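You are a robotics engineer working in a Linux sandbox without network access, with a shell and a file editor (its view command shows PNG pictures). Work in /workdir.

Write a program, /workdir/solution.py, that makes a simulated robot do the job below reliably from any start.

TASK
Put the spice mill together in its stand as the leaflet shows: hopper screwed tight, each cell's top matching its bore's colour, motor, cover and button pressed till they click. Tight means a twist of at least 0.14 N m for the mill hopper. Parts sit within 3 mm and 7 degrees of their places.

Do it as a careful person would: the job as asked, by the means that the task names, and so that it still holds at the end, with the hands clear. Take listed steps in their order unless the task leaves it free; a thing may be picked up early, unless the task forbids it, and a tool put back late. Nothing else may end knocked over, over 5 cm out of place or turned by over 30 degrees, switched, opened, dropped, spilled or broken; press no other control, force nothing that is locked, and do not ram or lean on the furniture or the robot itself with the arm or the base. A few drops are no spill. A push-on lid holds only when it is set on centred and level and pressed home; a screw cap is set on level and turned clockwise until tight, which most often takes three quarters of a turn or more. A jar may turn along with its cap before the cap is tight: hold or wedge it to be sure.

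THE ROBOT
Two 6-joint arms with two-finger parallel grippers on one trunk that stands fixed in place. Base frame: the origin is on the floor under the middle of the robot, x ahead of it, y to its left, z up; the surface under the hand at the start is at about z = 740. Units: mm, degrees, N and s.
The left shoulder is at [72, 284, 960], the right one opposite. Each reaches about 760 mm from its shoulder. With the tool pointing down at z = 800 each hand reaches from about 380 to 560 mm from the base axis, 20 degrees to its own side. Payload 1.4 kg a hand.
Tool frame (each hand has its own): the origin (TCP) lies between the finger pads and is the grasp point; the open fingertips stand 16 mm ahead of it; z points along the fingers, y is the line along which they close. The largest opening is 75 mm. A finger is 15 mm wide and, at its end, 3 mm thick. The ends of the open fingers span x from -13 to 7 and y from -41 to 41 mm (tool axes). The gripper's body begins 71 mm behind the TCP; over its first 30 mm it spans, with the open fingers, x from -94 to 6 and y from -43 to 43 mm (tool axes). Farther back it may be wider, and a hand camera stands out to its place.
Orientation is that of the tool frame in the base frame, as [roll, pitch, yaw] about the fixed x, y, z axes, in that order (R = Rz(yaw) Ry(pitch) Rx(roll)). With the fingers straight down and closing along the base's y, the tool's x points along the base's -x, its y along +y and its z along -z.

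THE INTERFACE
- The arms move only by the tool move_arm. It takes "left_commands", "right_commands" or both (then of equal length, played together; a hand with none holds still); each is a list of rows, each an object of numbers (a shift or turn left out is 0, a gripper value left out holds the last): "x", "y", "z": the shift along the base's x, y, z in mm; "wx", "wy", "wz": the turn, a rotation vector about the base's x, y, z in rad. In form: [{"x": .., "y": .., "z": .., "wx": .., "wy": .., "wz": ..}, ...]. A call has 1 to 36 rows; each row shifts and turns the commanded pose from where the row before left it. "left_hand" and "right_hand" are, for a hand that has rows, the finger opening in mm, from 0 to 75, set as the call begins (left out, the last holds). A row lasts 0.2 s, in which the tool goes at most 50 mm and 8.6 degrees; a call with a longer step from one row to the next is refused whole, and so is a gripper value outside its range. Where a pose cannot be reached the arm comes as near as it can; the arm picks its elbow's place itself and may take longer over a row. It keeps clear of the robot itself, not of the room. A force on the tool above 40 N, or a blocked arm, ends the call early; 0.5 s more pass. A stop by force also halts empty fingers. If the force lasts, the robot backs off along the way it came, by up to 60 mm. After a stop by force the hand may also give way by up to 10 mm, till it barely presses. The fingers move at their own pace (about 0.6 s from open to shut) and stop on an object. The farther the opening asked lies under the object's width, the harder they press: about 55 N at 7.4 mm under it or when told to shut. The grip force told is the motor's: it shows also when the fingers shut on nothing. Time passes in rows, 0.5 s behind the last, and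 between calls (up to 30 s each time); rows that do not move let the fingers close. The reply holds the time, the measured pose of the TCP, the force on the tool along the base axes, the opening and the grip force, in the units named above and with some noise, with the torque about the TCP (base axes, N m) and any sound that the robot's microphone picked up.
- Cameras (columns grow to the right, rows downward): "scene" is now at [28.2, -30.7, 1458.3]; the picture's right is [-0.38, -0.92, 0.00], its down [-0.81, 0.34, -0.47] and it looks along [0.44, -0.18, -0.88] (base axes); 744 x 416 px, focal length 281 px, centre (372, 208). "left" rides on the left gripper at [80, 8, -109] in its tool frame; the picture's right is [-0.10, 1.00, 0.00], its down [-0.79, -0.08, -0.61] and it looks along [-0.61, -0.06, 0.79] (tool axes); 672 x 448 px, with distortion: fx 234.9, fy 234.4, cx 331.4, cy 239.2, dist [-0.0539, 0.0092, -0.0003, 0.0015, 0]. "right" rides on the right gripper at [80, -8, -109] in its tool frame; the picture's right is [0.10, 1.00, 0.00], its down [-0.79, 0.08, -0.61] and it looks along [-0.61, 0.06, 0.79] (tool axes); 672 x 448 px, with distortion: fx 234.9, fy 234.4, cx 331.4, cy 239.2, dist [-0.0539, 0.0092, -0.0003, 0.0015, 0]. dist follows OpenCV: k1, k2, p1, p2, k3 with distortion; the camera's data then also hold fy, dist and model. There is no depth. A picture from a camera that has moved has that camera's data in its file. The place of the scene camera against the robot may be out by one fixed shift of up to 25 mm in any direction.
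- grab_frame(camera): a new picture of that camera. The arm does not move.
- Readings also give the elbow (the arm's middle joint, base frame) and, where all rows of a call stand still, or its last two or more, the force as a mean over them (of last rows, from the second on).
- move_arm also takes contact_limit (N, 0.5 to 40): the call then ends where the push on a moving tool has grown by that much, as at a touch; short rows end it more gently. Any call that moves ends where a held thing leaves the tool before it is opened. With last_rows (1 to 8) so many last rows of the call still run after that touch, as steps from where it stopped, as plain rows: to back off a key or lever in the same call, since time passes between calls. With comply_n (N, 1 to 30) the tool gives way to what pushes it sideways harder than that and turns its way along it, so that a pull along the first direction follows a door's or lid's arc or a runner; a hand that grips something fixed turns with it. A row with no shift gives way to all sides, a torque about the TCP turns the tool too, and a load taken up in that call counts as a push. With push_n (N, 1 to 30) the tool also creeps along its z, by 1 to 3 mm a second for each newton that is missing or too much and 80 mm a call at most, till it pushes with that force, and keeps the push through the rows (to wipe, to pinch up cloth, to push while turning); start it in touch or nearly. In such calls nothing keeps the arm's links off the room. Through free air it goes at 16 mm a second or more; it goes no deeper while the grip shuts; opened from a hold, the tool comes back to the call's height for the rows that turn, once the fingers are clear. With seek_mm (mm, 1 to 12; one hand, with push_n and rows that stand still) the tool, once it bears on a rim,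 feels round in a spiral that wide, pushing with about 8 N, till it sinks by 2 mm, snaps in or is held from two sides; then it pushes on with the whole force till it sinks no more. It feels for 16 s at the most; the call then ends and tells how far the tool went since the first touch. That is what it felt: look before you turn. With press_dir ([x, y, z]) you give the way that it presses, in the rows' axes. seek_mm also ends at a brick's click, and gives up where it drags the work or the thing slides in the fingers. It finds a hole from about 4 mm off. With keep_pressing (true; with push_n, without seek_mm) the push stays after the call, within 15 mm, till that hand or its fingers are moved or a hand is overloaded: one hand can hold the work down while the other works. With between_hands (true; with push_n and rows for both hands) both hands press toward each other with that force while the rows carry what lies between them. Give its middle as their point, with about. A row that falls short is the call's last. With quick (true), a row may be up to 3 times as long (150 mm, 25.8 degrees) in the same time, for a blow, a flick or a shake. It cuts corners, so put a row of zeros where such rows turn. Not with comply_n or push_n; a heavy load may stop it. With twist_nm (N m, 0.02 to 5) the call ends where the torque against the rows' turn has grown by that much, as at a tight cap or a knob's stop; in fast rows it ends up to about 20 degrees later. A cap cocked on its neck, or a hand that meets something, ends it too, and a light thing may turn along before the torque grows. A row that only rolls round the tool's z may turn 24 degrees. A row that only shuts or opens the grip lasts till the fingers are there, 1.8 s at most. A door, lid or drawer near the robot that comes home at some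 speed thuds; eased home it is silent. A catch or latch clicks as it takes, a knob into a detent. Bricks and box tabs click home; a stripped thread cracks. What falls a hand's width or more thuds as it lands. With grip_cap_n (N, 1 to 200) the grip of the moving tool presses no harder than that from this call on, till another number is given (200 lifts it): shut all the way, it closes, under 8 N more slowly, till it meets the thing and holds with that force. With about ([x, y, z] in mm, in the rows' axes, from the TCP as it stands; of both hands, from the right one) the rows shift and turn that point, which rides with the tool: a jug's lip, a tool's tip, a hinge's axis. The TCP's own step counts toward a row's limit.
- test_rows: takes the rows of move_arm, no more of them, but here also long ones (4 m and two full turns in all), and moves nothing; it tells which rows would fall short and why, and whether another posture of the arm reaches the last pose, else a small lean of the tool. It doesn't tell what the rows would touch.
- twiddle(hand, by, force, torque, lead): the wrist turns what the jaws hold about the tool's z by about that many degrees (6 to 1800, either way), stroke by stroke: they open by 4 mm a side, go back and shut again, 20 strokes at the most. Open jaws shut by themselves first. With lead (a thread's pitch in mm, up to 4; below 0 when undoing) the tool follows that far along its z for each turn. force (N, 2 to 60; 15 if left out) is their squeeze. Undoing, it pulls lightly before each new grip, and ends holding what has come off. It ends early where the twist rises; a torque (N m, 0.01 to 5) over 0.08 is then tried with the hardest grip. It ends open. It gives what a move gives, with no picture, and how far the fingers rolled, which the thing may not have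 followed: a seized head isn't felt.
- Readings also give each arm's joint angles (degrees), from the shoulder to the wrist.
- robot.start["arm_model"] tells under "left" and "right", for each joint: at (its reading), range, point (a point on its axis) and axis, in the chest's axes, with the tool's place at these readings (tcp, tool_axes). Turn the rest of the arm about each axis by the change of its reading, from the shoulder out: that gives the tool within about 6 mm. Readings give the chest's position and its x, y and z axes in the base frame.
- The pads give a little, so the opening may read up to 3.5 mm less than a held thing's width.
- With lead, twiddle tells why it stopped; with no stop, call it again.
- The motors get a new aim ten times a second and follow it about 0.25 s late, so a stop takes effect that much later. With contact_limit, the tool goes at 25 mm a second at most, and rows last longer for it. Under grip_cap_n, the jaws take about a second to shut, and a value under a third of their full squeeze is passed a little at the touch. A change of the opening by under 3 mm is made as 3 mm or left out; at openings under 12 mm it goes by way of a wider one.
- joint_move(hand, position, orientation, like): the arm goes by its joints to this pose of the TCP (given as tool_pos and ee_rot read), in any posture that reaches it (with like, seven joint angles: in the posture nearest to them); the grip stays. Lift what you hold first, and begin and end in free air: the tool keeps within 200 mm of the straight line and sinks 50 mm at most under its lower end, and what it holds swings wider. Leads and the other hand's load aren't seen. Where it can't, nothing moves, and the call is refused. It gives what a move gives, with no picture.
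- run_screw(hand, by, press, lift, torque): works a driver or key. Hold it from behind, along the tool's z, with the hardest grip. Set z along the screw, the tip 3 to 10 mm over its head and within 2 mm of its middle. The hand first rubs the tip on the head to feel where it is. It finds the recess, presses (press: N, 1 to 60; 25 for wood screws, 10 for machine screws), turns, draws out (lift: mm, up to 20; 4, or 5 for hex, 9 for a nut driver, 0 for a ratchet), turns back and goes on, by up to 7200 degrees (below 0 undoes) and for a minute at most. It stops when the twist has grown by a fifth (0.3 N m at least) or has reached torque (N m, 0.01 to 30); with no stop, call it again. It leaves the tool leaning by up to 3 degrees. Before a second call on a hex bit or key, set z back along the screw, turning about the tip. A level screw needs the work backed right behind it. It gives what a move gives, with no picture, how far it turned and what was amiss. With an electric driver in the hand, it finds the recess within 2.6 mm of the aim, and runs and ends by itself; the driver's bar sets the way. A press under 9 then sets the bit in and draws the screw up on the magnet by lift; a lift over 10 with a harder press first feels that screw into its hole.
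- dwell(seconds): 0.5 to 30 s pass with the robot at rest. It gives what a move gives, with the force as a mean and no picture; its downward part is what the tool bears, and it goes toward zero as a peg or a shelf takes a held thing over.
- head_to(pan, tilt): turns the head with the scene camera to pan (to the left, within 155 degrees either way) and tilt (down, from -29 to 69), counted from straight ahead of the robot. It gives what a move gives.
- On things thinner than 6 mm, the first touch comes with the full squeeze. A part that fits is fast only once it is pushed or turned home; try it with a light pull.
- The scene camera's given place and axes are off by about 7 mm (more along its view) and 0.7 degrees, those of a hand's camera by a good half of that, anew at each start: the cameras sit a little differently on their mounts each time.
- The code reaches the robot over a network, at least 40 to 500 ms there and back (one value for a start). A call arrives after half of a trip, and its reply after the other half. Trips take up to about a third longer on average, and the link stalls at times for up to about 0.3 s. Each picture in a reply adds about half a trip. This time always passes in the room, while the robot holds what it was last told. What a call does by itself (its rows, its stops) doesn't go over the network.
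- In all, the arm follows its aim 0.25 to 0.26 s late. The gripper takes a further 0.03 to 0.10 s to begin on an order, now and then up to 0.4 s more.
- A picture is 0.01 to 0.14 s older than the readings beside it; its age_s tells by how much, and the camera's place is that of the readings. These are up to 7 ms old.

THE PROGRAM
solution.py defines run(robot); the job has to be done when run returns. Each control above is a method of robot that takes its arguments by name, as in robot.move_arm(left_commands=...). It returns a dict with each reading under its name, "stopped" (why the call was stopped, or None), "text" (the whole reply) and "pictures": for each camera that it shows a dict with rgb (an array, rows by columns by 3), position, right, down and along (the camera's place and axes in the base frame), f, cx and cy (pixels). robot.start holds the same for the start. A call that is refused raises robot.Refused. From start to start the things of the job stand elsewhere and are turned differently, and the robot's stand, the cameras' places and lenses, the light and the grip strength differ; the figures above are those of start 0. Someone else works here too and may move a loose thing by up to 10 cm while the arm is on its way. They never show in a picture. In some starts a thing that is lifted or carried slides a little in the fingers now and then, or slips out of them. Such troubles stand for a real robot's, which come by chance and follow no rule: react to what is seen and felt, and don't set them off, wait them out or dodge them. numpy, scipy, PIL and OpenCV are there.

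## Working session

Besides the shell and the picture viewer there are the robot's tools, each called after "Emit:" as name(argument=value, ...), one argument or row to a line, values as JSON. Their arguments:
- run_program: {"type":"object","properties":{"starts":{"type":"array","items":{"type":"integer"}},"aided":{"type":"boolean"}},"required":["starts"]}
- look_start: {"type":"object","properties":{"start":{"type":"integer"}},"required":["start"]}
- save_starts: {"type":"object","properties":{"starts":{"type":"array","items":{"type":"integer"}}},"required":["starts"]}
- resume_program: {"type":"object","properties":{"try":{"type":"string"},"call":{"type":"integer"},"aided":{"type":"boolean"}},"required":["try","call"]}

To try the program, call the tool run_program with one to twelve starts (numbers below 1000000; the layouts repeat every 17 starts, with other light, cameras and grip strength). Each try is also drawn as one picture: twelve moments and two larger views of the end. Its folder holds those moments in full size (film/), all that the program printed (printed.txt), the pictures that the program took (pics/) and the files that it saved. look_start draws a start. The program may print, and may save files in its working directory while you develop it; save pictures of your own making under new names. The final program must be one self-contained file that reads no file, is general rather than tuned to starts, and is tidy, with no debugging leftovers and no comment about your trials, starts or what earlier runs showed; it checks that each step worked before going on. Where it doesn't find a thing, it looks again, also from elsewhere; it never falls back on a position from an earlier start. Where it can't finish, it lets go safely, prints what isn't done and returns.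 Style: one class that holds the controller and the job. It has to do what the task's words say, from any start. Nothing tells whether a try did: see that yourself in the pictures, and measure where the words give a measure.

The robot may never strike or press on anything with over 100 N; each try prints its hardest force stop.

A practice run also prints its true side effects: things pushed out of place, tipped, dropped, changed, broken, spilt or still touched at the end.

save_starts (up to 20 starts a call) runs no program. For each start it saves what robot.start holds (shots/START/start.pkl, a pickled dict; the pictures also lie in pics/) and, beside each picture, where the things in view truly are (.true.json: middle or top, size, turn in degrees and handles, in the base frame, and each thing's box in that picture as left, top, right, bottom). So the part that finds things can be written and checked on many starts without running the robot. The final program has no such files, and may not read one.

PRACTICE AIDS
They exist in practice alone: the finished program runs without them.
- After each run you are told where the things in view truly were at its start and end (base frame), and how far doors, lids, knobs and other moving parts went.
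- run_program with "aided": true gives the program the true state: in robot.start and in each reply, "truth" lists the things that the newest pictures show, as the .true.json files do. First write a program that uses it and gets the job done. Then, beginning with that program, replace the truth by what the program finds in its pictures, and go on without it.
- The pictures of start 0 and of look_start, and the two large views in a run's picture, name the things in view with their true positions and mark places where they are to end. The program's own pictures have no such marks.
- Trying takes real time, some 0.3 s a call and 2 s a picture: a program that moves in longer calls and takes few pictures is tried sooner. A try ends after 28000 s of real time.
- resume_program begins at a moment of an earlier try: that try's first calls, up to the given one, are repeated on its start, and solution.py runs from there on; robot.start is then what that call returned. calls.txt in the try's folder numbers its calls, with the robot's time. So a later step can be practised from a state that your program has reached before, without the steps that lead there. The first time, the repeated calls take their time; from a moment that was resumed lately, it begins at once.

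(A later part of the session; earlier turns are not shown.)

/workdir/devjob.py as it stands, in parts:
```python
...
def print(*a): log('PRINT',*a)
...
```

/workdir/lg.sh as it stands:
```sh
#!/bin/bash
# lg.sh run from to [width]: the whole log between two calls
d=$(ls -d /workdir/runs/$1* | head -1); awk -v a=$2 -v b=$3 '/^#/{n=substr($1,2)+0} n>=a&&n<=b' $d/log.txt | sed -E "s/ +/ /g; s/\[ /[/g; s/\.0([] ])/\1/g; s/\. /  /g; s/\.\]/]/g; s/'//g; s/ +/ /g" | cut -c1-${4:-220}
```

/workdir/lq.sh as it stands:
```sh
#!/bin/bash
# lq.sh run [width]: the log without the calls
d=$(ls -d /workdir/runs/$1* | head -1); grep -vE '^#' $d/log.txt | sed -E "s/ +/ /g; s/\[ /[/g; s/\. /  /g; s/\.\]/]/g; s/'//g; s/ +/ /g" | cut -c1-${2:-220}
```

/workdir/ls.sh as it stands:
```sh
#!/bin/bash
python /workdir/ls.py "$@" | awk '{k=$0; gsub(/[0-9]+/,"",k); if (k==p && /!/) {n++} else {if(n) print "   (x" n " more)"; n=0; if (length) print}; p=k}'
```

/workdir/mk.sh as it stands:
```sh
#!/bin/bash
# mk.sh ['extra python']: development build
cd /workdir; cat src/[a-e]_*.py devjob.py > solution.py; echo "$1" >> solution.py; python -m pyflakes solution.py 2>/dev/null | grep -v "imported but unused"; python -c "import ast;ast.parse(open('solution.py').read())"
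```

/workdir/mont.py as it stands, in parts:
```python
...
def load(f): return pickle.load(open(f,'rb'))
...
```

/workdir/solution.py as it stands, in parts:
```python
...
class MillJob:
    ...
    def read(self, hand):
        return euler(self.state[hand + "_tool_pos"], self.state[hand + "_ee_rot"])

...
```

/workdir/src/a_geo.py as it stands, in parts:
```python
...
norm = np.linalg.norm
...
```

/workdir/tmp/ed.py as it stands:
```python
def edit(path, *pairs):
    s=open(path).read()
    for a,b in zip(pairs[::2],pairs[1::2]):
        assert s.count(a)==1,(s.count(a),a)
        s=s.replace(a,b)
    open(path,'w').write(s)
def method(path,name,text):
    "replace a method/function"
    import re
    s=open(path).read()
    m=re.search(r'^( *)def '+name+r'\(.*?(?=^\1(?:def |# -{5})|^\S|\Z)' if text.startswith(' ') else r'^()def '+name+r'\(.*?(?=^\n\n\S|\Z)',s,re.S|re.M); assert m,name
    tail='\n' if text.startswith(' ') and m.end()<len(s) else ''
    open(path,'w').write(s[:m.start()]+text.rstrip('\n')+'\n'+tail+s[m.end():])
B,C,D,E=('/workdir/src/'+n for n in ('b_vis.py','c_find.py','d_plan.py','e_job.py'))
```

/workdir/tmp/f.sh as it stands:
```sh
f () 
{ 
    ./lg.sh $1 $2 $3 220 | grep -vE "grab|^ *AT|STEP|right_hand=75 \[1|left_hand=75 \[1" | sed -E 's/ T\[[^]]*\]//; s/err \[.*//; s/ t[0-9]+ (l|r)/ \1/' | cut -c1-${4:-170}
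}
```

View /workdir/tmp/cells.png

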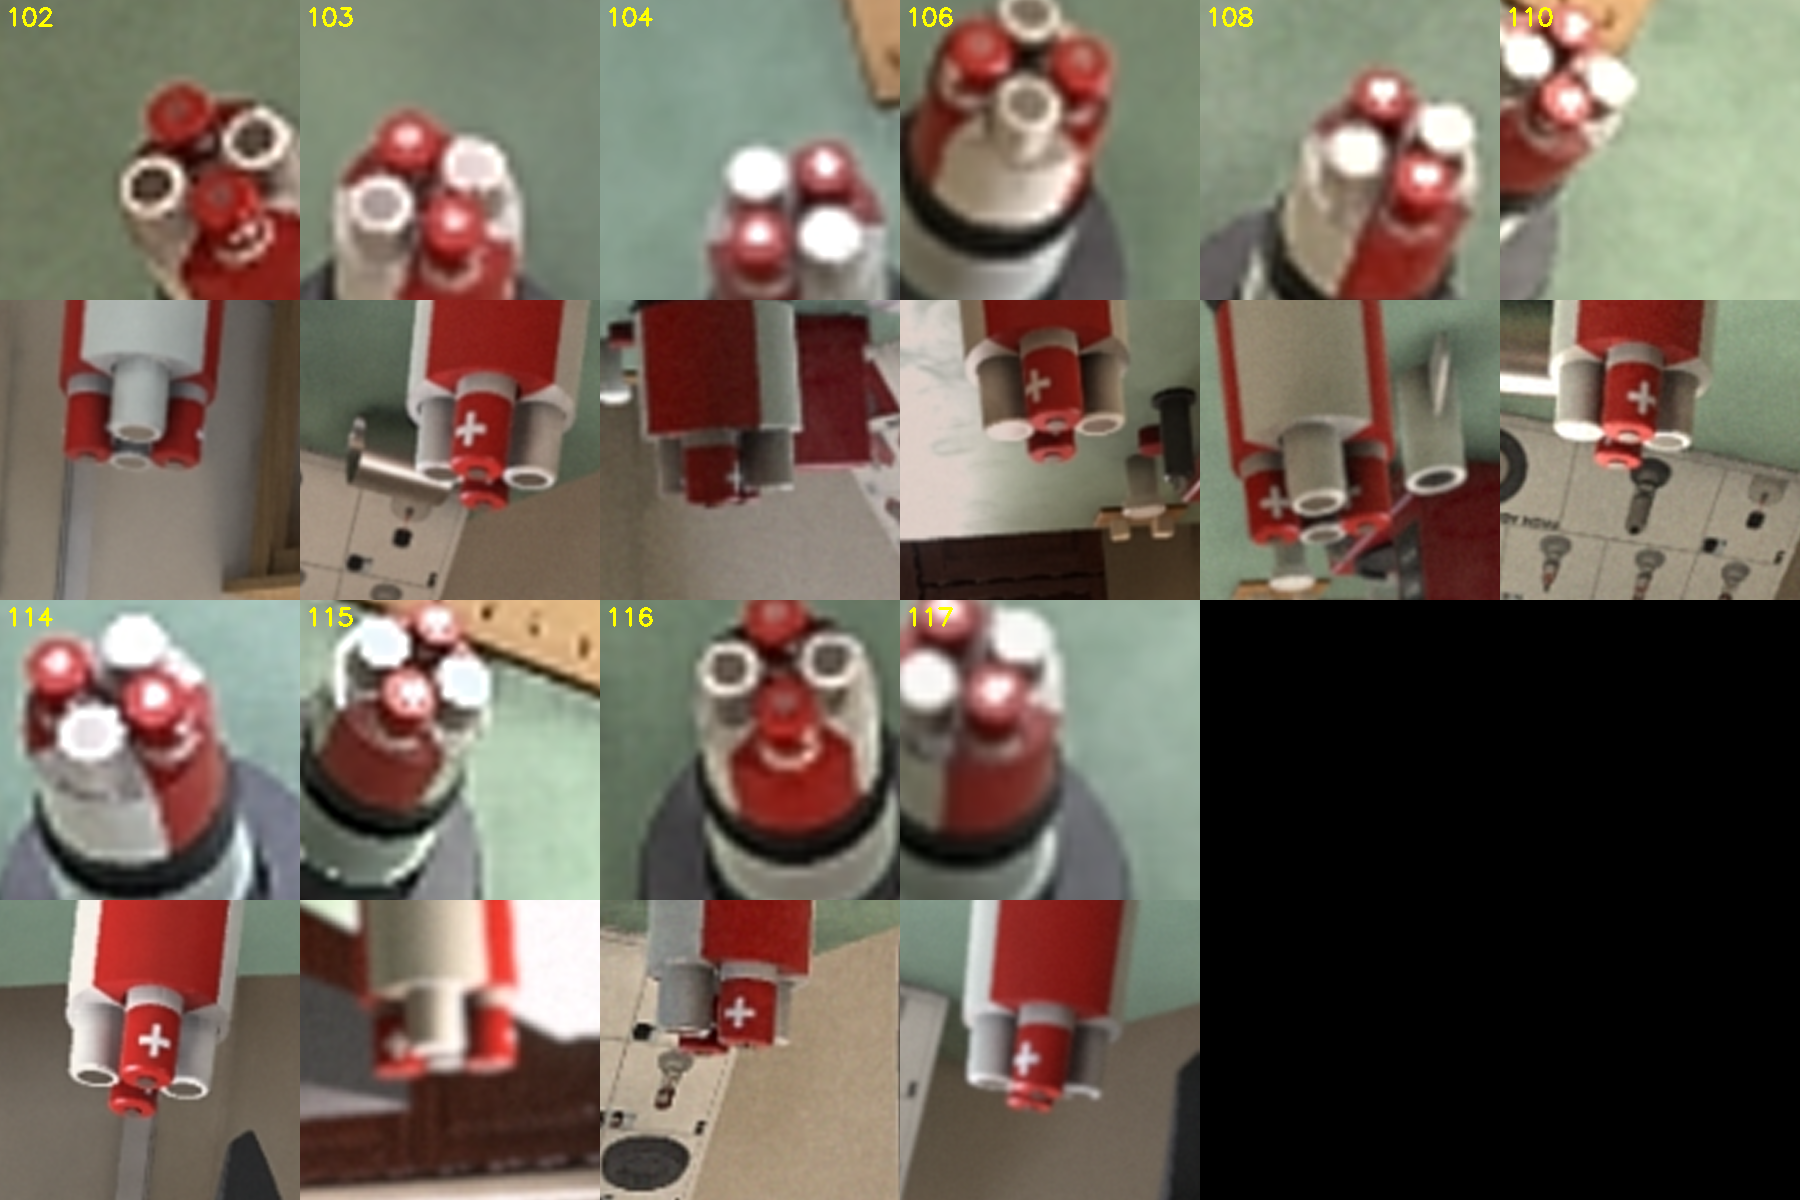

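```bash
cd /workdir && ls tmp | grep -i leaf; ls pics | head; python - <<'E'
import glob,json,numpy as np,cv2
best=[]
for f in glob.glob('runs/046_start110/pics/*.json')+glob.glob('runs/046_start106/pics/*.json')+glob.glob('runs/046_start108/pics/*.json'):
    if 'scene' in f: continue
    c=json.load(open(f)); P=np.array([790,100,850.]); R=np.array([c['right'],c['down'],c['along']]); q=R@(P-c['position'])
    if q[2]>0 and abs(q[0]/q[2])<.8 and abs(q[1]/q[2])<.55: best.append((np.linalg.norm(q),f))
print(sorted(best)[:5])
E
```

```text
[(np.float64(290.39960973838595), 'runs/046_start106/pics/046_left.json'), (np.float64(291.3994008397471), 'runs/046_start108/pics/106_left.json'), (np.float64(294.42491443593394), 'runs/046_start108/pics/115_left.json'), (np.float64(295.7262485838438), 'runs/046_start106/pics/053_left.json'), (np.float64(309.7678399377863), 'runs/046_start106/pics/044_left.json')]
```

```bash
cd /workdir && python - <<'E'
import glob,json,numpy as np,cv2
best=[]
for f in glob.glob('runs/046_start11[4567]/pics/*.json')+glob.glob('runs/046_start10[34]/pics/*.json'):
    if 'scene' in f: continue
    c=json.load(open(f)); P=np.array([800,50,870.]); R=np.array([c['right'],c['down'],c['along']]); q=R@(P-c['position'])
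    if q[2]>0 and abs(q[0]/q[2])<.7 and abs(q[1]/q[2])<.6: best.append((np.linalg.norm(q),f))
b=sorted(best)[:4]; print(b)
ims=[cv2.imread(f[:-4]+'png')[::-1,::-1] for _,f in b]
cv2.imwrite('tmp/z.png',cv2.resize(np.vstack([np.hstack(ims[:2]),np.hstack(ims[2:])]),None,fx=1.4,fy=1.4,interpolation=cv2.INTER_CUBIC))
E
```

```text
[(np.float64(263.03506817046656), 'runs/046_start115/pics/212_left.json'), (np.float64(267.6468423636259), 'runs/046_start115/pics/220_left.json'), (np.float64(271.35970804002346), 'runs/046_start115/pics/210_left.json'), (np.float64(294.0446652726109), 'runs/046_start116/pics/013_left.json')]
```

View /workdir/tmp/z.png

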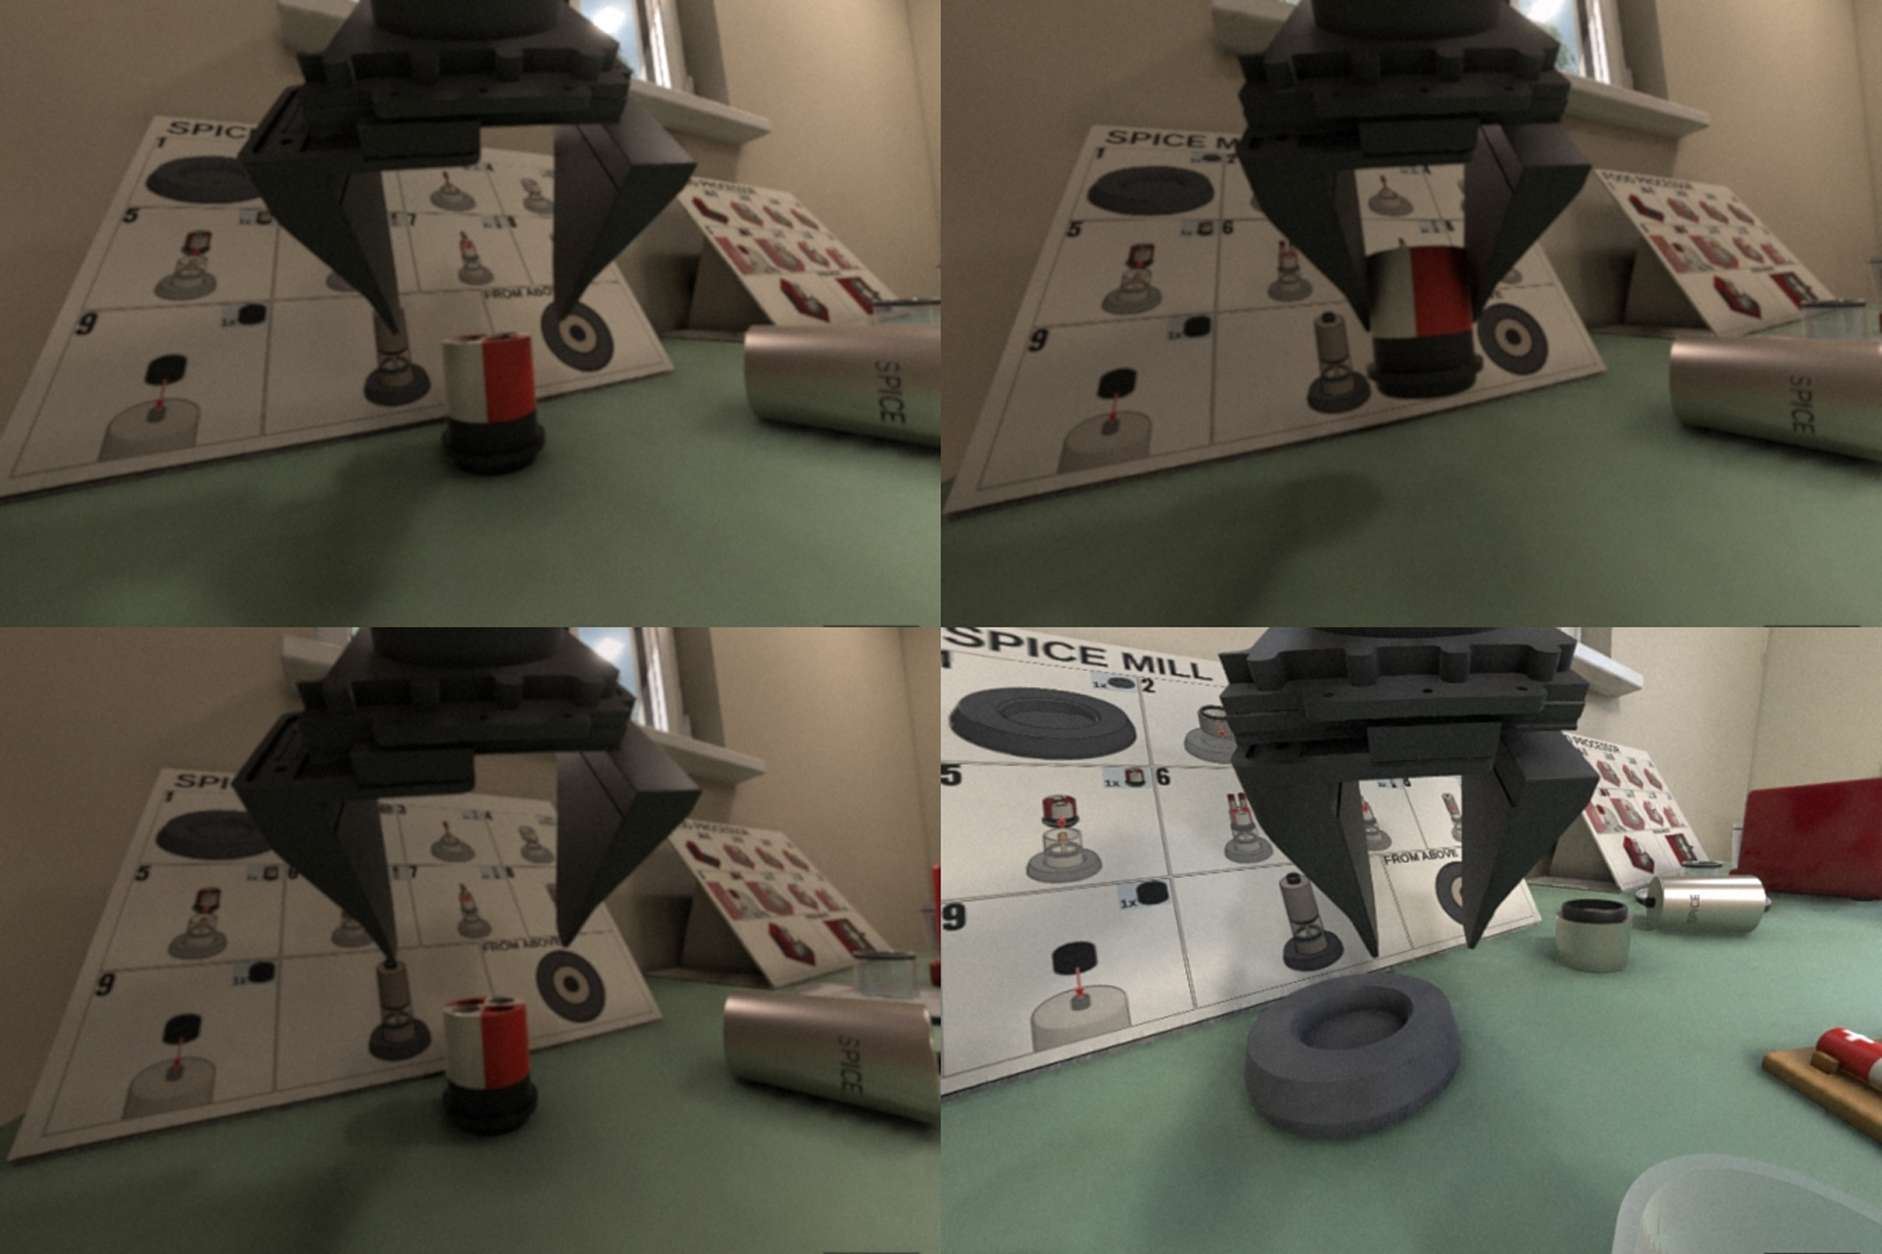

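```bash
cd /workdir && cp solution.py old/final_046.py && mkdir -p old/src_v7 && cp src/* old/src_v7/ && python - <<'E'
exec(open('/workdir/tmp/ed.py').read())
E
./mk.sh; df -h /workdir | tail -1
```

```text
/dev/vda        252G   25G   57G  31% /
```

Emit:
run_program(
  starts=[115,110,102,35,40,42,46,47,48,49],
  aided=true,
)

```text
start 115: the program ran to its end; ended at 1037 s after 533 calls; force stops 0; side effects: none; picture: runs/047_start115/film.png
truly, at the start (base frame, mm): mill stand middle [568.0, 47.0, 751.0], turned -78.0 degrees; mill foot middle [582.0, 258.0, 762.0], turned 116.0 degrees; grinding cone middle [473.0, 157.0, 773.0], turned -72.0 degrees; battery cell middle [462.0, -70.0, 755.0], turned -95.0 degrees; battery cell middle [460.0, -104.0, 755.0], turned -95.0 degrees; battery cell middle [457.0, -138.0, 755.0], turned -95.0 degrees; battery cell middle [454.0, -172.0, 755.0], turned -95.0 degrees; mill hopper middle [379.0, 196.0, 760.0], turned 131.0 degrees; motor unit middle [691.0, 32.0, 769.0], turned 151.0 degrees; mill cover middle [611.0, -127.0, 765.0], turned 15.0 degrees; mill button middle [343.0, 47.0, 747.0], turned -1.0 degrees; drive spindle middle [450.0, -483.0, 777.0], turned -90.0 degrees; whipping paddle middle [480.0, -385.0, 769.0], turned -75.0 degrees; paddle knob middle [450.0, -550.0, 748.0], turned 180.0 degrees; food pusher middle [450.0, -619.0, 767.0], turned -90.0 degrees; cell rest middle [458.0, -121.0, 747.0], turned -95.0 degrees
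truly, at the end (base frame, mm): mill stand middle [324.0, -66.0, 751.0], turned -113.0 degrees; mill foot middle [324.0, -66.0, 770.0], turned 43.0 degrees; grinding cone middle [323.0, -66.0, 793.0], turned -112.0 degrees; mill hopper middle [324.0, -66.0, 804.0], turned -93.0 degrees; motor unit middle [324.0, -66.0, 846.0], turned 133.0 degrees; mill cover middle [324.0, -66.0, 869.0], turned -122.0 degrees; mill button middle [324.0, -66.0, 909.0], turned 6.0 degrees; drive spindle middle [450.0, -483.0, 777.0], turned -90.0 degrees; food pusher middle [450.0, -619.0, 767.0], turned -90.0 degrees; paddle knob middle [450.0, -550.0, 748.0], turned 180.0 degrees
built 11

start 110: the program ran to its end; ended at 1143 s after 540 calls; force stops 0; side effects: none; picture: runs/047_start110/film.png
truly, at the start (base frame, mm): mill stand middle [363.0, 201.0, 751.0], turned 122.0 degrees; mill foot middle [519.0, 206.0, 762.0], turned 144.0 degrees; grinding cone middle [617.0, 202.0, 773.0], turned -53.0 degrees; battery cell middle [468.0, -7.0, 755.0], turned -93.0 degrees; battery cell middle [466.0, -41.0, 755.0], turned -93.0 degrees; battery cell middle [464.0, -75.0, 755.0], turned -93.0 degrees; battery cell middle [462.0, -109.0, 755.0], turned -93.0 degrees; mill hopper middle [567.0, 293.0, 760.0], turned 115.0 degrees; motor unit middle [556.0, 24.0, 769.0], turned -50.0 degrees; mill cover middle [572.0, -81.0, 765.0], turned 105.0 degrees; mill button middle [305.0, 6.0, 747.0], turned -170.0 degrees; drive spindle middle [450.0, -433.0, 777.0], turned -90.0 degrees; paddle knob middle [450.0, -500.0, 748.0], turned 180.0 degrees; food pusher middle [450.0, -569.0, 767.0], turned -90.0 degrees; whipping paddle middle [480.0, -335.0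, 769.0], turned -75.0 degrees; processor base middle [575.0, -521.0, 807.0], turned -90.0 degrees
truly, at the end (base frame, mm): mill stand middle [331.0, 113.0, 751.0], turned 124.0 degrees; mill foot middle [331.0, 113.0, 770.0], turned 77.0 degrees; mill hopper middle [331.0, 113.0, 804.0], turned -62.0 degrees; motor unit middle [331.0, 113.0, 846.0], turned -36.0 degrees; mill cover middle [331.0, 113.0, 869.0], turned 102.0 degrees; mill button middle [331.0, 113.0, 909.0], turned -144.0 degrees; food pusher middle [450.0, -569.0, 767.0], turned -90.0 degrees; drive spindle middle [450.0, -433.0, 777.0], turned -90.0 degrees; paddle knob middle [450.0, -500.0, 748.0], turned 180.0 degrees
built 11

start 102: the program ran to its end; ended at 999 s after 526 calls; force stops 0; side effects: none; picture: runs/047_start102/film.png
truly, at the start (base frame, mm): mill stand middle [375.0, -142.0, 751.0], turned 112.0 degrees; mill foot middle [668.0, -267.0, 762.0], turned 116.0 degrees; grinding cone middle [421.0, -452.0, 773.0], turned 97.0 degrees; battery cell middle [259.0, -291.0, 755.0], turned -104.0 degrees; battery cell middle [251.0, -324.0, 755.0], turned -104.0 degrees; battery cell middle [243.0, -357.0, 755.0], turned -104.0 degrees; battery cell middle [235.0, -390.0, 755.0], turned -104.0 degrees; mill hopper middle [397.0, -377.0, 760.0], turned 115.0 degrees; motor unit middle [538.0, -232.0, 769.0], turned -101.0 degrees; mill cover middle [326.0, -532.0, 765.0], turned -109.0 degrees; mill button middle [409.0, -586.0, 747.0], turned -30.0 degrees; whipping paddle middle [103.0, -576.0, 769.0], turned -120.0 degrees; drive spindle middle [12.0, -624.0, 777.0], turned -135.0 degrees; processor lid middle [237.0, -682.0, 765.0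], turned 135.0 degrees; processor base middle [38.0, -775.0, 807.0], turned -135.0 degrees; cell rest middle [247.0, -341.0, 747.0], turned -104.0 degrees
truly, at the end (base frame, mm): mill stand middle [339.0, -73.0, 751.0], turned 126.0 degrees; mill foot middle [339.0, -73.0, 770.0], turned 127.0 degrees; grinding cone middle [339.0, -74.0, 793.0], turned 93.0 degrees; mill hopper middle [339.0, -73.0, 804.0], turned -17.0 degrees; motor unit middle [339.0, -73.0, 846.0], turned -77.0 degrees; mill cover middle [339.0, -73.0, 869.0], turned -132.0 degrees; mill button middle [339.0, -73.0, 909.0], turned 31.0 degrees; whipping paddle middle [103.0, -576.0, 769.0], turned -120.0 degrees; drive spindle middle [12.0, -624.0, 777.0], turned -135.0 degrees; processor base middle [38.0, -775.0, 807.0], turned -135.0 degrees; processor lid middle [237.0, -682.0, 765.0], turned 135.0 degrees; paddle knob middle [-35.0, -672.0, 748.0], turned 135.0 degrees; cell rest middle [245.0, -340.0, 747.0], turned -103.0 degrees; food pusher middle [-84.0, -721.0, 767.0], turned -135.0 degrees
built 11

start 35: the program ran to its end; ended at 1160 s after 558 calls; force stops 0; side effects: none; picture: runs/047_start35/film.png
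truly, at the start (base frame, mm): mill stand middle [522.0, 139.0, 751.0], turned -87.0 degrees; mill foot middle [633.0, 14.0, 762.0], turned -2.0 degrees; grinding cone middle [502.0, 270.0, 773.0], turned 55.0 degrees; battery cell middle [473.0, -12.0, 755.0], turned -96.0 degrees; battery cell middle [470.0, -45.0, 755.0], turned -96.0 degrees; battery cell middle [467.0, -79.0, 755.0], turned -96.0 degrees; battery cell middle [463.0, -113.0, 755.0], turned -96.0 degrees; mill hopper middle [370.0, -64.0, 760.0], turned 130.0 degrees; motor unit middle [559.0, -66.0, 769.0], turned 151.0 degrees; mill cover middle [630.0, 190.0, 765.0], turned -82.0 degrees; mill button middle [400.0, 147.0, 747.0], turned 8.0 degrees; drive spindle middle [450.0, -433.0, 777.0], turned -90.0 degrees; paddle knob middle [450.0, -500.0, 748.0], turned 180.0 degrees; food pusher middle [450.0, -569.0, 767.0], turned -90.0 degrees; whipping paddle middle [480.0, -335.0, 769.0], turned -75.0 degrees; processor base middle [575.0, -521.0, 807.0], turned -90.0 degrees
truly, at the end (base frame, mm): mill stand middle [321.0, 63.0, 751.0], turned -100.0 degrees; mill foot middle [321.0, 63.0, 770.0], turned 5.0 degrees; mill hopper middle [321.0, 63.0, 804.0], turned -43.0 degrees; motor unit middle [321.0, 63.0, 846.0], turned 159.0 degrees; mill cover middle [321.0, 63.0, 869.0], turned 113.0 degrees; mill button middle [321.0, 63.0, 909.0], turned -9.0 degrees; food pusher middle [450.0, -569.0, 767.0], turned -90.0 degrees; drive spindle middle [450.0, -433.0, 777.0], turned -90.0 degrees; paddle knob middle [450.0, -500.0, 748.0], turned 180.0 degrees
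built 11

start 40: the program ran to its end; ended at 1056 s after 566 calls; force stops 0; side effects: none; picture: runs/047_start40/film.png
truly, at the start (base frame, mm): mill stand middle [332.0, 222.0, 751.0], turned -40.0 degrees; mill foot middle [642.0, 315.0, 762.0], turned 17.0 degrees; grinding cone middle [630.0, 104.0, 773.0], turned -98.0 degrees; battery cell middle [410.0, 84.0, 755.0], turned -117.0 degrees; battery cell middle [394.0, 54.0, 755.0], turned -117.0 degrees; battery cell middle [379.0, 24.0, 755.0], turned -117.0 degrees; battery cell middle [364.0, -7.0, 755.0], turned -117.0 degrees; mill hopper middle [610.0, 167.0, 760.0], turned 13.0 degrees; motor unit middle [540.0, -78.0, 769.0], turned 133.0 degrees; mill cover middle [561.0, 11.0, 765.0], turned 58.0 degrees; mill button middle [509.0, -184.0, 747.0], turned 9.0 degrees; cell rest middle [387.0, 39.0, 747.0], turned -117.0 degrees; whipping paddle middle [480.0, -285.0, 769.0], turned -75.0 degrees; drive spindle middle [450.0, -383.0, 777.0], turned -90.0 degrees; paddle knob middle [450.0, -450.0, 748.0], turned 180.0 degrees; processor lid middle [650.0, -265.0, 765.0], turned 180.0 degrees
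truly, at the end (base frame, mm): mill stand middle [365.0, -119.0, 751.0], turned -84.0 degrees; mill foot middle [366.0, -120.0, 770.0], turned -85.0 degrees; grinding cone middle [365.0, -120.0, 793.0], turned -169.0 degrees; mill hopper middle [366.0, -120.0, 804.0], turned 114.0 degrees; motor unit middle [366.0, -120.0, 846.0], turned 125.0 degrees; mill cover middle [366.0, -120.0, 869.0], turned 121.0 degrees; mill button middle [366.0, -120.0, 909.0], turned -32.0 degrees; food pusher middle [450.0, -519.0, 767.0], turned -90.0 degrees; paddle knob middle [450.0, -450.0, 748.0], turned 180.0 degrees; drive spindle middle [450.0, -383.0, 777.0], turned -90.0 degrees
built 11

start 42: the program ran to its end; ended at 1008 s after 514 calls; force stops 0; side effects: none; picture: runs/047_start42/film.png
truly, at the start (base frame, mm): mill stand middle [363.0, 201.0, 751.0], turned 122.0 degrees; mill foot middle [519.0, 206.0, 762.0], turned 144.0 degrees; grinding cone middle [617.0, 202.0, 773.0], turned -53.0 degrees; battery cell middle [468.0, -7.0, 755.0], turned -93.0 degrees; battery cell middle [466.0, -41.0, 755.0], turned -93.0 degrees; battery cell middle [464.0, -75.0, 755.0], turned -93.0 degrees; battery cell middle [462.0, -109.0, 755.0], turned -93.0 degrees; mill hopper middle [567.0, 293.0, 760.0], turned 115.0 degrees; motor unit middle [556.0, 24.0, 769.0], turned -50.0 degrees; mill cover middle [572.0, -81.0, 765.0], turned 105.0 degrees; mill button middle [305.0, 6.0, 747.0], turned -170.0 degrees; drive spindle middle [450.0, -433.0, 777.0], turned -90.0 degrees; paddle knob middle [450.0, -500.0, 748.0], turned 180.0 degrees; food pusher middle [450.0, -569.0, 767.0], turned -90.0 degrees; whipping paddle middle [480.0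, -335.0, 769.0], turned -75.0 degrees; processor base middle [575.0, -521.0, 807.0], turned -90.0 degrees
truly, at the end (base frame, mm): mill stand middle [337.0, -76.0, 751.0], turned 74.0 degrees; mill foot middle [336.0, -76.0, 770.0], turned 95.0 degrees; grinding cone middle [336.0, -76.0, 793.0], turned -120.0 degrees; mill hopper middle [336.0, -76.0, 804.0], turned -74.0 degrees; motor unit middle [336.0, -76.0, 846.0], turned -52.0 degrees; mill cover middle [336.0, -76.0, 869.0], turned -126.0 degrees; mill button middle [336.0, -76.0, 909.0], turned -167.0 degrees; food pusher middle [450.0, -569.0, 767.0], turned -90.0 degrees; drive spindle middle [450.0, -433.0, 777.0], turned -90.0 degrees; paddle knob middle [450.0, -500.0, 748.0], turned 180.0 degrees
built 11

start 46: the program ran to its end; ended at 1050 s after 577 calls; force stops 0; side effects: none; picture: runs/047_start46/film.png
truly, at the start (base frame, mm): mill stand middle [641.0, 20.0, 751.0], turned 3.0 degrees; mill foot middle [529.0, -4.0, 762.0], turned 18.0 degrees; grinding cone middle [481.0, 154.0, 773.0], turned 94.0 degrees; battery cell middle [470.0, -108.0, 755.0], turned -77.0 degrees; battery cell middle [477.0, -141.0, 755.0], turned -77.0 degrees; battery cell middle [485.0, -175.0, 755.0], turned -77.0 degrees; battery cell middle [492.0, -208.0, 755.0], turned -77.0 degrees; mill hopper middle [556.0, 212.0, 760.0], turned -50.0 degrees; motor unit middle [629.0, -143.0, 769.0], turned -161.0 degrees; mill cover middle [372.0, -58.0, 765.0], turned 10.0 degrees; mill button middle [392.0, 150.0, 747.0], turned -117.0 degrees; cell rest middle [481.0, -158.0, 747.0], turned -77.0 degrees; whipping paddle middle [480.0, -385.0, 769.0], turned -75.0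 degrees; drive spindle middle [450.0, -483.0, 777.0], turned -90.0 degrees
truly, at the end (base frame, mm): mill stand middle [317.0, 50.0, 751.0], turned -26.0 degrees; mill foot middle [317.0, 49.0, 770.0], turned -30.0 degrees; grinding cone middle [317.0, 49.0, 793.0], turned 67.0 degrees; mill hopper middle [317.0, 49.0, 804.0], turned 89.0 degrees; motor unit middle [317.0, 49.0, 846.0], turned -93.0 degrees; mill cover middle [317.0, 49.0, 869.0], turned 112.0 degrees; mill button middle [317.0, 49.0, 909.0], turned -145.0 degrees; drive spindle middle [450.0, -483.0, 777.0], turned -90.0 degrees; food pusher middle [450.0, -619.0, 767.0], turned -90.0 degrees; paddle knob middle [450.0, -550.0, 748.0], turned 180.0 degrees
built 11

start 47: the program ran to its end; ended at 1843 s after 817 calls; force stops 1, the hardest at 40 N; side effects: none; picture: runs/047_start47/film.png
truly, at the start (base frame, mm): mill stand middle [568.0, 47.0, 751.0], turned -78.0 degrees; mill foot middle [582.0, 258.0, 762.0], turned 116.0 degrees; grinding cone middle [473.0, 157.0, 773.0], turned -72.0 degrees; battery cell middle [462.0, -70.0, 755.0], turned -95.0 degrees; battery cell middle [460.0, -104.0, 755.0], turned -95.0 degrees; battery cell middle [457.0, -138.0, 755.0], turned -95.0 degrees; battery cell middle [454.0, -172.0, 755.0], turned -95.0 degrees; mill hopper middle [379.0, 196.0, 760.0], turned 131.0 degrees; motor unit middle [691.0, 32.0, 769.0], turned 151.0 degrees; mill cover middle [611.0, -127.0, 765.0], turned 15.0 degrees; mill button middle [343.0, 47.0, 747.0], turned -1.0 degrees; cell rest middle [458.0, -121.0, 747.0], turned -95.0 degrees; whipping paddle middle [480.0, -385.0, 769.0], turned -75.0 degrees; drive spindle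 middle [450.0, -483.0, 777.0], turned -90.0 degrees
truly, at the end (base frame, mm): mill stand middle [322.0, -41.0, 751.0], turned -106.0 degrees; mill foot middle [322.0, -41.0, 770.0], turned -4.0 degrees; grinding cone middle [321.0, -41.0, 793.0], turned -114.0 degrees; mill hopper middle [322.0, -41.0, 804.0], turned -122.0 degrees; motor unit middle [322.0, -41.0, 846.0], turned -123.0 degrees; mill cover middle [322.0, -41.0, 869.0], turned -92.0 degrees; mill button middle [322.0, -41.0, 909.0], turned 104.0 degrees; drive spindle middle [450.0, -483.0, 777.0], turned -90.0 degrees; food pusher middle [450.0, -619.0, 767.0], turned -90.0 degrees; paddle knob middle [450.0, -550.0, 748.0], turned 180.0 degrees
solution.py:610: RuntimeWarning: divide by zero encountered in divide
  return 2 * common / (spread + 0.01) * np.clip(1.25 * area / mask.sum(), 0, 1)
built 11

start 48: the program ran to its end; ended at 1112 s after 535 calls; force stops 0; side effects: none; picture: runs/047_start48/film.png
truly, at the start (base frame, mm): mill stand middle [657.0, 84.0, 751.0], turned 7.0 degrees; mill foot middle [644.0, -101.0, 762.0], turned 145.0 degrees; grinding cone middle [356.0, -83.0, 773.0], turned -160.0 degrees; battery cell middle [500.0, -39.0, 755.0], turned -121.0 degrees; battery cell middle [482.0, -68.0, 755.0], turned -121.0 degrees; battery cell middle [465.0, -97.0, 755.0], turned -121.0 degrees; battery cell middle [447.0, -126.0, 755.0], turned -121.0 degrees; mill hopper middle [512.0, 82.0, 760.0], turned 122.0 degrees; motor unit middle [549.0, 194.0, 769.0], turned 1.0 degrees; mill cover middle [619.0, -238.0, 765.0], turned -145.0 degrees; mill button middle [356.0, 77.0, 747.0], turned -35.0 degrees; drive spindle middle [450.0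, -483.0, 777.0], turned -90.0 degrees; whipping paddle middle [480.0, -385.0, 769.0], turned -75.0 degrees; paddle knob middle [450.0, -550.0, 748.0], turned 180.0 degrees; food pusher middle [450.0, -619.0, 767.0], turned -90.0 degrees; processor base middle [575.0, -571.0, 807.0], turned -90.0 degrees
truly, at the end (base frame, mm): mill stand middle [304.0, -2.0, 751.0], turned -29.0 degrees; mill foot middle [304.0, -2.0, 770.0], turned 174.0 degrees; mill hopper middle [304.0, -2.0, 804.0], turned -90.0 degrees; motor unit middle [304.0, -2.0, 846.0], turned -44.0 degrees; mill cover middle [304.0, -2.0, 869.0], turned -106.0 degrees; mill button middle [304.0, -2.0, 909.0], turned -27.0 degrees; drive spindle middle [450.0, -483.0, 777.0], turned -90.0 degrees; food pusher middle [450.0, -619.0, 767.0], turned -90.0 degrees; paddle knob middle [450.0, -550.0, 748.0], turned 180.0 degrees
built 11

start 49: the program ran to its end; ended at 1003 s after 532 calls; force stops 0; side effects: none; picture: runs/047_start49/film.png
truly, at the start (base frame, mm): mill stand middle [599.0, 17.0, 751.0], turned 24.0 degrees; mill foot middle [358.0, 119.0, 762.0], turned -8.0 degrees; grinding cone middle [404.0, -98.0, 773.0], turned 178.0 degrees; battery cell middle [481.0, 38.0, 755.0], turned -91.0 degrees; battery cell middle [480.0, 4.0, 755.0], turned -91.0 degrees; battery cell middle [480.0, -30.0, 755.0], turned -91.0 degrees; battery cell middle [479.0, -64.0, 755.0], turned -91.0 degrees; mill hopper middle [613.0, 186.0, 760.0], turned 139.0 degrees; motor unit middle [484.0, -195.0, 769.0], turned 114.0 degrees; mill cover middle [633.0, -220.0, 765.0], turned -24.0 degrees; mill button middle [427.0, -277.0, 747.0], turned -108.0 degrees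; cell rest middle [480.0, -13.0, 747.0], turned -91.0 degrees; whipping paddle middle [480.0, -385.0, 769.0], turned -75.0 degrees; drive spindle middle [450.0, -483.0, 777.0], turned -90.0 degrees
truly, at the end (base frame, mm): mill stand middle [323.0, -21.0, 751.0], turned 6.0 degrees; mill foot middle [323.0, -22.0, 770.0], turned -43.0 degrees; grinding cone middle [324.0, -21.0, 793.0], turned 151.0 degrees; mill hopper middle [323.0, -22.0, 804.0], turned -124.0 degrees; motor unit middle [323.0, -22.0, 846.0], turned 144.0 degrees; mill cover middle [323.0, -22.0, 869.0], turned -131.0 degrees; mill button middle [323.0, -22.0, 909.0], turned -98.0 degrees; drive spindle middle [450.0, -483.0, 777.0], turned -90.0 degrees; food pusher middle [450.0, -619.0, 767.0], turned -90.0 degrees; paddle knob middle [450.0, -550.0, 748.0], turned 180.0 degrees
built 11
```

```bash
cd /workdir && ./ls.sh 047 | sed -E 's/ proud / p/g; s/ t0//g'|cut -c1-170 | awk '/^==/||/!/||/END/||p{print} {p=/!/}'; grep -h WRONG runs/047_*/log.txt | head -3; grep -h "PROUD button" runs/047_*/log.txt | sed -E 's/ +/ /g' | cut -c1-100
```

```text
== 047_start102
END real 1097 cpu 116
== 047_start110
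stand_0: D[cell3] d[cell3,stand] #5 <expect<study<place_stand> ! the stand is not where it seemed to be.
stand_5: D[cell3]
cell1_241: #242 <travel<park<survey<survey> ! no free way for the left arm.
cell1_242: D[cell3] L10 L-30 c2 sink-1 p0.0/0.67ok z870
cell2_291: R10 R0 #303 <note_slip<play<line<take<fetch<insert> ! the cell slipped out of the fingers.
cell2_303: D[cell2] R10 R-20 c4 sink+0 p1.7/0.63ok z866 t180
END real 1319 cpu 186
== 047_start115
hopper_88: L20 c4 sink+1 p5.6/0.76 z809 #154 <stroke<<genexpr><screw<tighten> ! the fingers did not close on the hopper.
hopper_154: p2.6/0.65 z806 p0.1/0.77 z804
END real 1142 cpu 122
== 047_start35
cell2_329: R10 R0 #343 <note_slip<play<follow<travel<set_down<set_aside<fetch<insert> ! the cell slipped out of the fingers.
cell2_343: D[cell2] R-20 R-30 c3 sink-1 p1.0/0.63ok z866 t180
cell3_380: R0 R10 R-20 R-30 #408 <note_slip<play<line<take<fetch<insert> ! the cell slipped out of the fingers.
cell3_408: R-30 R-20 c3 sink+2 pNone/0.61ok z866 t180 p0.4/0.73ok z866 t180
END real 1325 cpu 178
== 047_start40
foot_31: L30 d[foot] #35 <expect<take<fetch<insert> ! the foot is not where it seemed to be.
foot_35: L55 c1 sink-0 p0.3/0.71 z770
END real 1163 cpu 137
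== 047_start42
cell0_206: R15 R0 #218 <take<fetch<insert> ! the fingers did not close on the cell.
   (x1 more)
END real 1113 cpu 133
== 047_start46
END real 1189 cpu 137
== 047_start47
hopper_90: L20 d[hopper] #95 <expect<take<fetch<insert> ! the hopper is not where it seemed to be.
hopper_95: D[hopper] L38 d[hopper] #99 <expect<take<fetch<insert> ! the hopper is not where it seemed to be.
   (x1 more)
motor_174: L50 d[motor] #178 <expect<take<fetch<insert> ! the motor is not where it seemed to be.
motor_178: D[motor] L50 d[motor] #182 <expect<take<fetch<insert> ! the motor is not where it seemed to be.
motor_182: D[motor] d[] R60 c2 sink+0 p1.6/0.66spin+2 z847
cell3_373: d[] #378 <plan<plan<take<fetch<insert> ! no way to grasp the cell.
cell3_378: R0 R20 R-20 R-30 #408 <take<fetch<insert> ! the fingers did not close on the cell.
cell3_408: R-30 #418 <take<fetch<insert> ! the fingers did not close on the cell.
   (x1 more)
cover_455: R30 d[] R30 #468 <note_slip<play<line<take<fetch<insert> ! the cover slipped out of the fingers.
cover_468: D[cover] d[] R30 R-30 c4 sink+2 p1.9/0.80 z870
button_544: L20 d[] #550 <plan<plan<take<fetch<insert> ! no way to grasp the button.
button_550: #554 <plan<plan<take<fetch<insert> ! no way to grasp the button.
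button_554: L45 L50 c3 sink-13 FORCE#656 c9 #683 <insert> ! the button does not go into its seat.
button_683: L-40 #698 <take<fetch<insert> ! the fingers did not close on the button.
button_698: L0 L-10 L-40 L-30 #728 <take<fetch<insert> ! the fingers did not close on the button.
button_728: L10 L-10 L-40 L20 c3 sink+0 p2.5/0.89 z911
END real 2159 cpu 444
== 047_start48
cell3_358: R0 R10 R-30 #386 <note_slip<play<line<take<fetch<insert> ! the cell slipped out of the fingers.
cell3_386: R-20 R-30 c2 sink-1 pNone/0.52ok z866 t180 p0.5/0.66ok z866 t180
END real 1241 cpu 160
== 047_start49
END real 1106 cpu 124
 PROUD button 1.3 m 0.92 tilt 1.8 truth [338. -73. 911.] t0 y31.0 est-truth [ 2. -2. -1.8]
 PROUD button 1.7 m 0.82 tilt 1.3 truth [332. 113. 911.] t0 y-144.0 est-truth [ 3.2 0.5 -0.8]
 PROUD button 1.9 m 0.76 tilt 0.9 truth [324. -65. 911.] t0 y7.0 est-truth [ 0.6 -6.3 -0.5]
 PROUD button 2.4 m 0.86 tilt 0.4 truth [321. 63. 911.] t0 y-9.0 est-truth [ 1.2 -6.6 -1.5]
 PROUD button 2.2 m 0.72 tilt 1.9 truth [ 366. -120. 911.] t0 y-32.0 est-truth [-2.6 -6.6 -1.7]
 PROUD button 1.0 m 0.91 tilt 0.3 truth [336. -76. 909.] t0 y-167.0 est-truth [ 2.5 -4.8 1. ]
 PROUD button 2.0 m 0.78 tilt 1.4 truth [317. 49. 911.] t0 y-145.0 est-truth [ 4.9 5.1 -0.3]
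 PROUD button 2.5 m 0.89 tilt 0.1 truth [322. -41. 911.] t0 y104.0 est-truth [ 1.7 -0.7 -3.1]
 PROUD button 2.4 m 0.82 tilt 1.7 truth [304. -2. 911.] t0 y-27.0 est-truth [ 2.2 -6.5 -0.2]
 PROUD button 1.3 m 0.69 tilt 0.9 truth [323. -22. 911.] t0 y-98.0 est-truth [-1. -6.2 -0.8]
```

```bash
cd /workdir && source tmp/f.sh; ./lq.sh 047_start47 200 | grep -E "locate|DETECT|PRINT|plan" | sed -E 's/axis \[[^]]*\]//' | awk 'NR<=52' | cut -c1-190
```

```text
 DETECT 85s scene lost [] stand [591 67] [23.4 20.3 -0 ]; foot [605 279] [23 21.4 0 ]; cone [497 176] [24 19 -0]; hopper [403 216] [24.4 20.3 0 ]; motor [713 53] [22.1 21.2 0 ]; cell0 [476 -
 locate left [stand] m 0.70 moved [-11.4 43.4 0 ]  truth [578 117 751] t0 y-78.0 est-truth [2 -6.3 0 ] err [0.5 -2.5 0.7 -0.1 0.6 -0.2]
 plan stand left pitch 20 yaw -0 1.4s
 locate left [stand] m 0.65 moved [-0.3 0.6 -0 ]  truth [578 117 751] t0 y-78.0 est-truth [1.8 -5.7 0 ] err [1.4 -4.5 0.7 -0.1 0.3 0.4]
 plan stand left pitch 20 yaw -0 1.2s
 locate left [stand] m 0.66 moved [-0.2 0.3 -0 ]  truth [578 117 751] t0 y-78.0 est-truth [1.6 -5.4 -0 ] err [1.4 -4.8 0.9 -0 0.1 0.5]
 locate left [stand] m 0.76 moved [0 0.1 0.1]  truth [322 -41 751] t0 y-106.0 est-truth [-1.1 -8.1 0.1] err [1.6 -2.9 -0.3 0.5 -0.3 0.5]
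 locate left [stand] m 0.84 moved [-0.3 -0.7 -0 ]  truth [322 -41 751] t0 y-106.0 est-truth [-1.4 -8.8 0 ] err [1 -1.6 0.4 0.5 0.4 0.8]
 locate right [stand] m 0.80 moved [-0.1 4.9 -0.2]  truth [322 -41 751] t0 y-106.0 est-truth [-1.5 -3.9 -0.2] err [0.6 -12.5 -0.8 -0.9 2.3 -2 ]
 plan foot left pitch 20 yaw -0 0.9s
 locate left [foot] m 0.13 NOMATCH moved [0 0 0]  truth [582 258 762] t0 y116.0 est-truth [11.7 63.2 0 ] err [1.8 -5.1 0.5 -0.1 0.2 0.9]
 DETECT 6s hand lost [] foot [583 255] [0.5 -3.1 -0 ]
 locate left [foot] m 0.61 moved [0.7 -1.2 -0 ]  truth [582 258 762] t0 y116.0 est-truth [1.2 -4.4 -0 ] err [1.7 -5.4 0.5 -0.5 -0 0.9]
 plan foot left pitch 20 yaw -10 0.5s
 locate left [foot] m 0.58 moved [0.1 -0.6 -0 ]  truth [582 258 762] t0 y116.0 est-truth [1.3 -5 -0.1] err [1 -4 1 -0.5 -0.1 1 ]
 locate left [stand] m 0.70 moved [0.5 -0.8 0.1]  truth [322 -41 751] t0 y-106.0 est-truth [-1 -4.7 -0.1] err [-0.1 1.2 -1.2 0.8 0.3 1.2]
 locate right [stand] m 0.73 moved [-0.2 -0.2 -0.3]  truth [322 -41 751] t0 y-106.0 est-truth [-1.2 -4.9 -0.4] err [-2 -11.7 0.4 -2.2 3.5 -2.6]
 locate left [stand] m 0.71 moved [-0.5 -0.2 -0 ]  truth [322 -41 751] t0 y-106.0 est-truth [-1.7 -5.1 -0.4] err [0 1.3 -1 0.9 0.3 1.2]
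 locate right [stand] m 0.74 moved [0.3 0.1 -0 ]  truth [322 -41 751] t0 y-106.0 est-truth [-1.4 -4.9 -0.4] err [-2.2 -11.8 0.6 -2.3 3.4 -2.6]
 locate left [stand] m 0.70 moved [0.5 0.3 0.1]  truth [322 -41 751] t0 y-106.0 est-truth [-0.9 -4.6 -0.3] err [0 1.2 -1.4 0.9 0.3 1.2]
 locate right [stand] m 0.66 moved [-0.3 -0.4 -0 ]  truth [322 -41 751] t0 y-106.0 est-truth [-1.1 -4.9 -0.3] err [-2.2 -11.7 0.7 -2.4 3.4 -2.7]
 plan cone left pitch 10 yaw 10 1.6s
 locate left [cone] m 0.04 NOMATCH moved [0 0 0]  truth [473 157 773] t0 y-72.0 est-truth [13.1 61.4 -0 ] err [0.7 -2.9 -1.1 0 0 1.3]
 DETECT 7s hand lost [] cone [472 153] [-0.8 -4.1 -0 ]
 locate left [cone] m 0.67 moved [1 -0.7 -0.2]  truth [473 157 773] t0 y-72.0 est-truth [0.3 -4.9 -0.2] err [0.5 -2.7 1.8 0 0.2 1.2]
 plan cone left pitch 20 yaw -20 0.7s
 locate left [cone] m 0.66 moved [0.5 -0.4 -0 ]  truth [473 157 773] t0 y-72.0 est-truth [0.8 -5.2 -0.2] err [-0.9 -1.5 2.3 -0 0.2 1.1]
 locate left [foot, stand] m 0.64 moved [-1.1 -0.2 0.1]  truth [322 -42 770] t0 y20.0 est-truth [-2.3 -4.2 -0.2] err [-0.2 0.7 -0.6 0 -0.1 1.3]
 locate right [foot, stand] m 0.69 moved [1.5 1 0 ]  truth [322 -42 770] t0 y20.0 est-truth [-0.8 -3.1 -0.1] err [-1.8 -12.4 -0.5 -0.6 2.2 -3.9]
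 locate left [foot, stand] m 0.63 moved [-1.2 -1.1 0.2]  truth [322 -42 770] t0 y20.0 est-truth [-2 -4.2 0 ] err [-0.1 0.8 -1.4 -0 -0.1 1.3]
 locate right [stand, foot] m 0.71 moved [0.9 0.3 0 ]  truth [322 -41 751] t0 y-106.0 est-truth [-1.2 -4.8 0 ] err [-2.5 -12.6 -0.7 -0.4 2.2 -4 ]
 plan hopper left pitch 20 yaw -0 0.9s
 locate left [hopper] m 0.08 NOMATCH moved [0 0 0]  truth [379 196 760] t0 y131.0 est-truth [14.1 62.4 0 ] err [-0.3 -1.8 -1.5 -0.6 -0.1 1.3]
 DETECT 6s hand lost [hopper] 
PRINT Trouble: the hopper is not where it seemed to be.
 DETECT 11s scene lost [hopper] 
 DETECT 8s scene lost [] hopper [395 260] [16.5 64.1 0 ]
 plan hopper left pitch 38 yaw -20 0.2s
 locate left [hopper] m 0.10 NOMATCH moved [0 0 0]  truth [379 196 760] t0 y131.0 est-truth [16.5 64.1 0 ] err [-0.5 -2.1 -2.5 -1 0.2 1.1]
 DETECT 4s hand lost [hopper] 
PRINT Trouble: the hopper is not where it seemed to be.
 DETECT 8s scene lost [hopper] 
 DETECT 8s scene lost [] hopper [393 259] [14.1 62.5 0 ]
 plan hopper left pitch 20 yaw 30 0.3s
 locate left [hopper] m 0.12 NOMATCH moved [0 0 0]  truth [379 196 760] t0 y131.0 est-truth [14.1 62.5 0 ] err [0.3 -1.5 -1.4 -0.5 -0.4 1.3]
 DETECT 4s hand lost [hopper] 
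PRINT Trouble: the hopper is not where it seemed to be.
 DETECT 6s scene lost [hopper] 
 DETECT 7s scene lost [hopper] 
 DETECT 4s hand lost [hopper] 
 DETECT 6s hand lost [] hopper [376 193] [-3 -3.4 -0 ]
 plan hopper left pitch 20 yaw -90 0.2s
```

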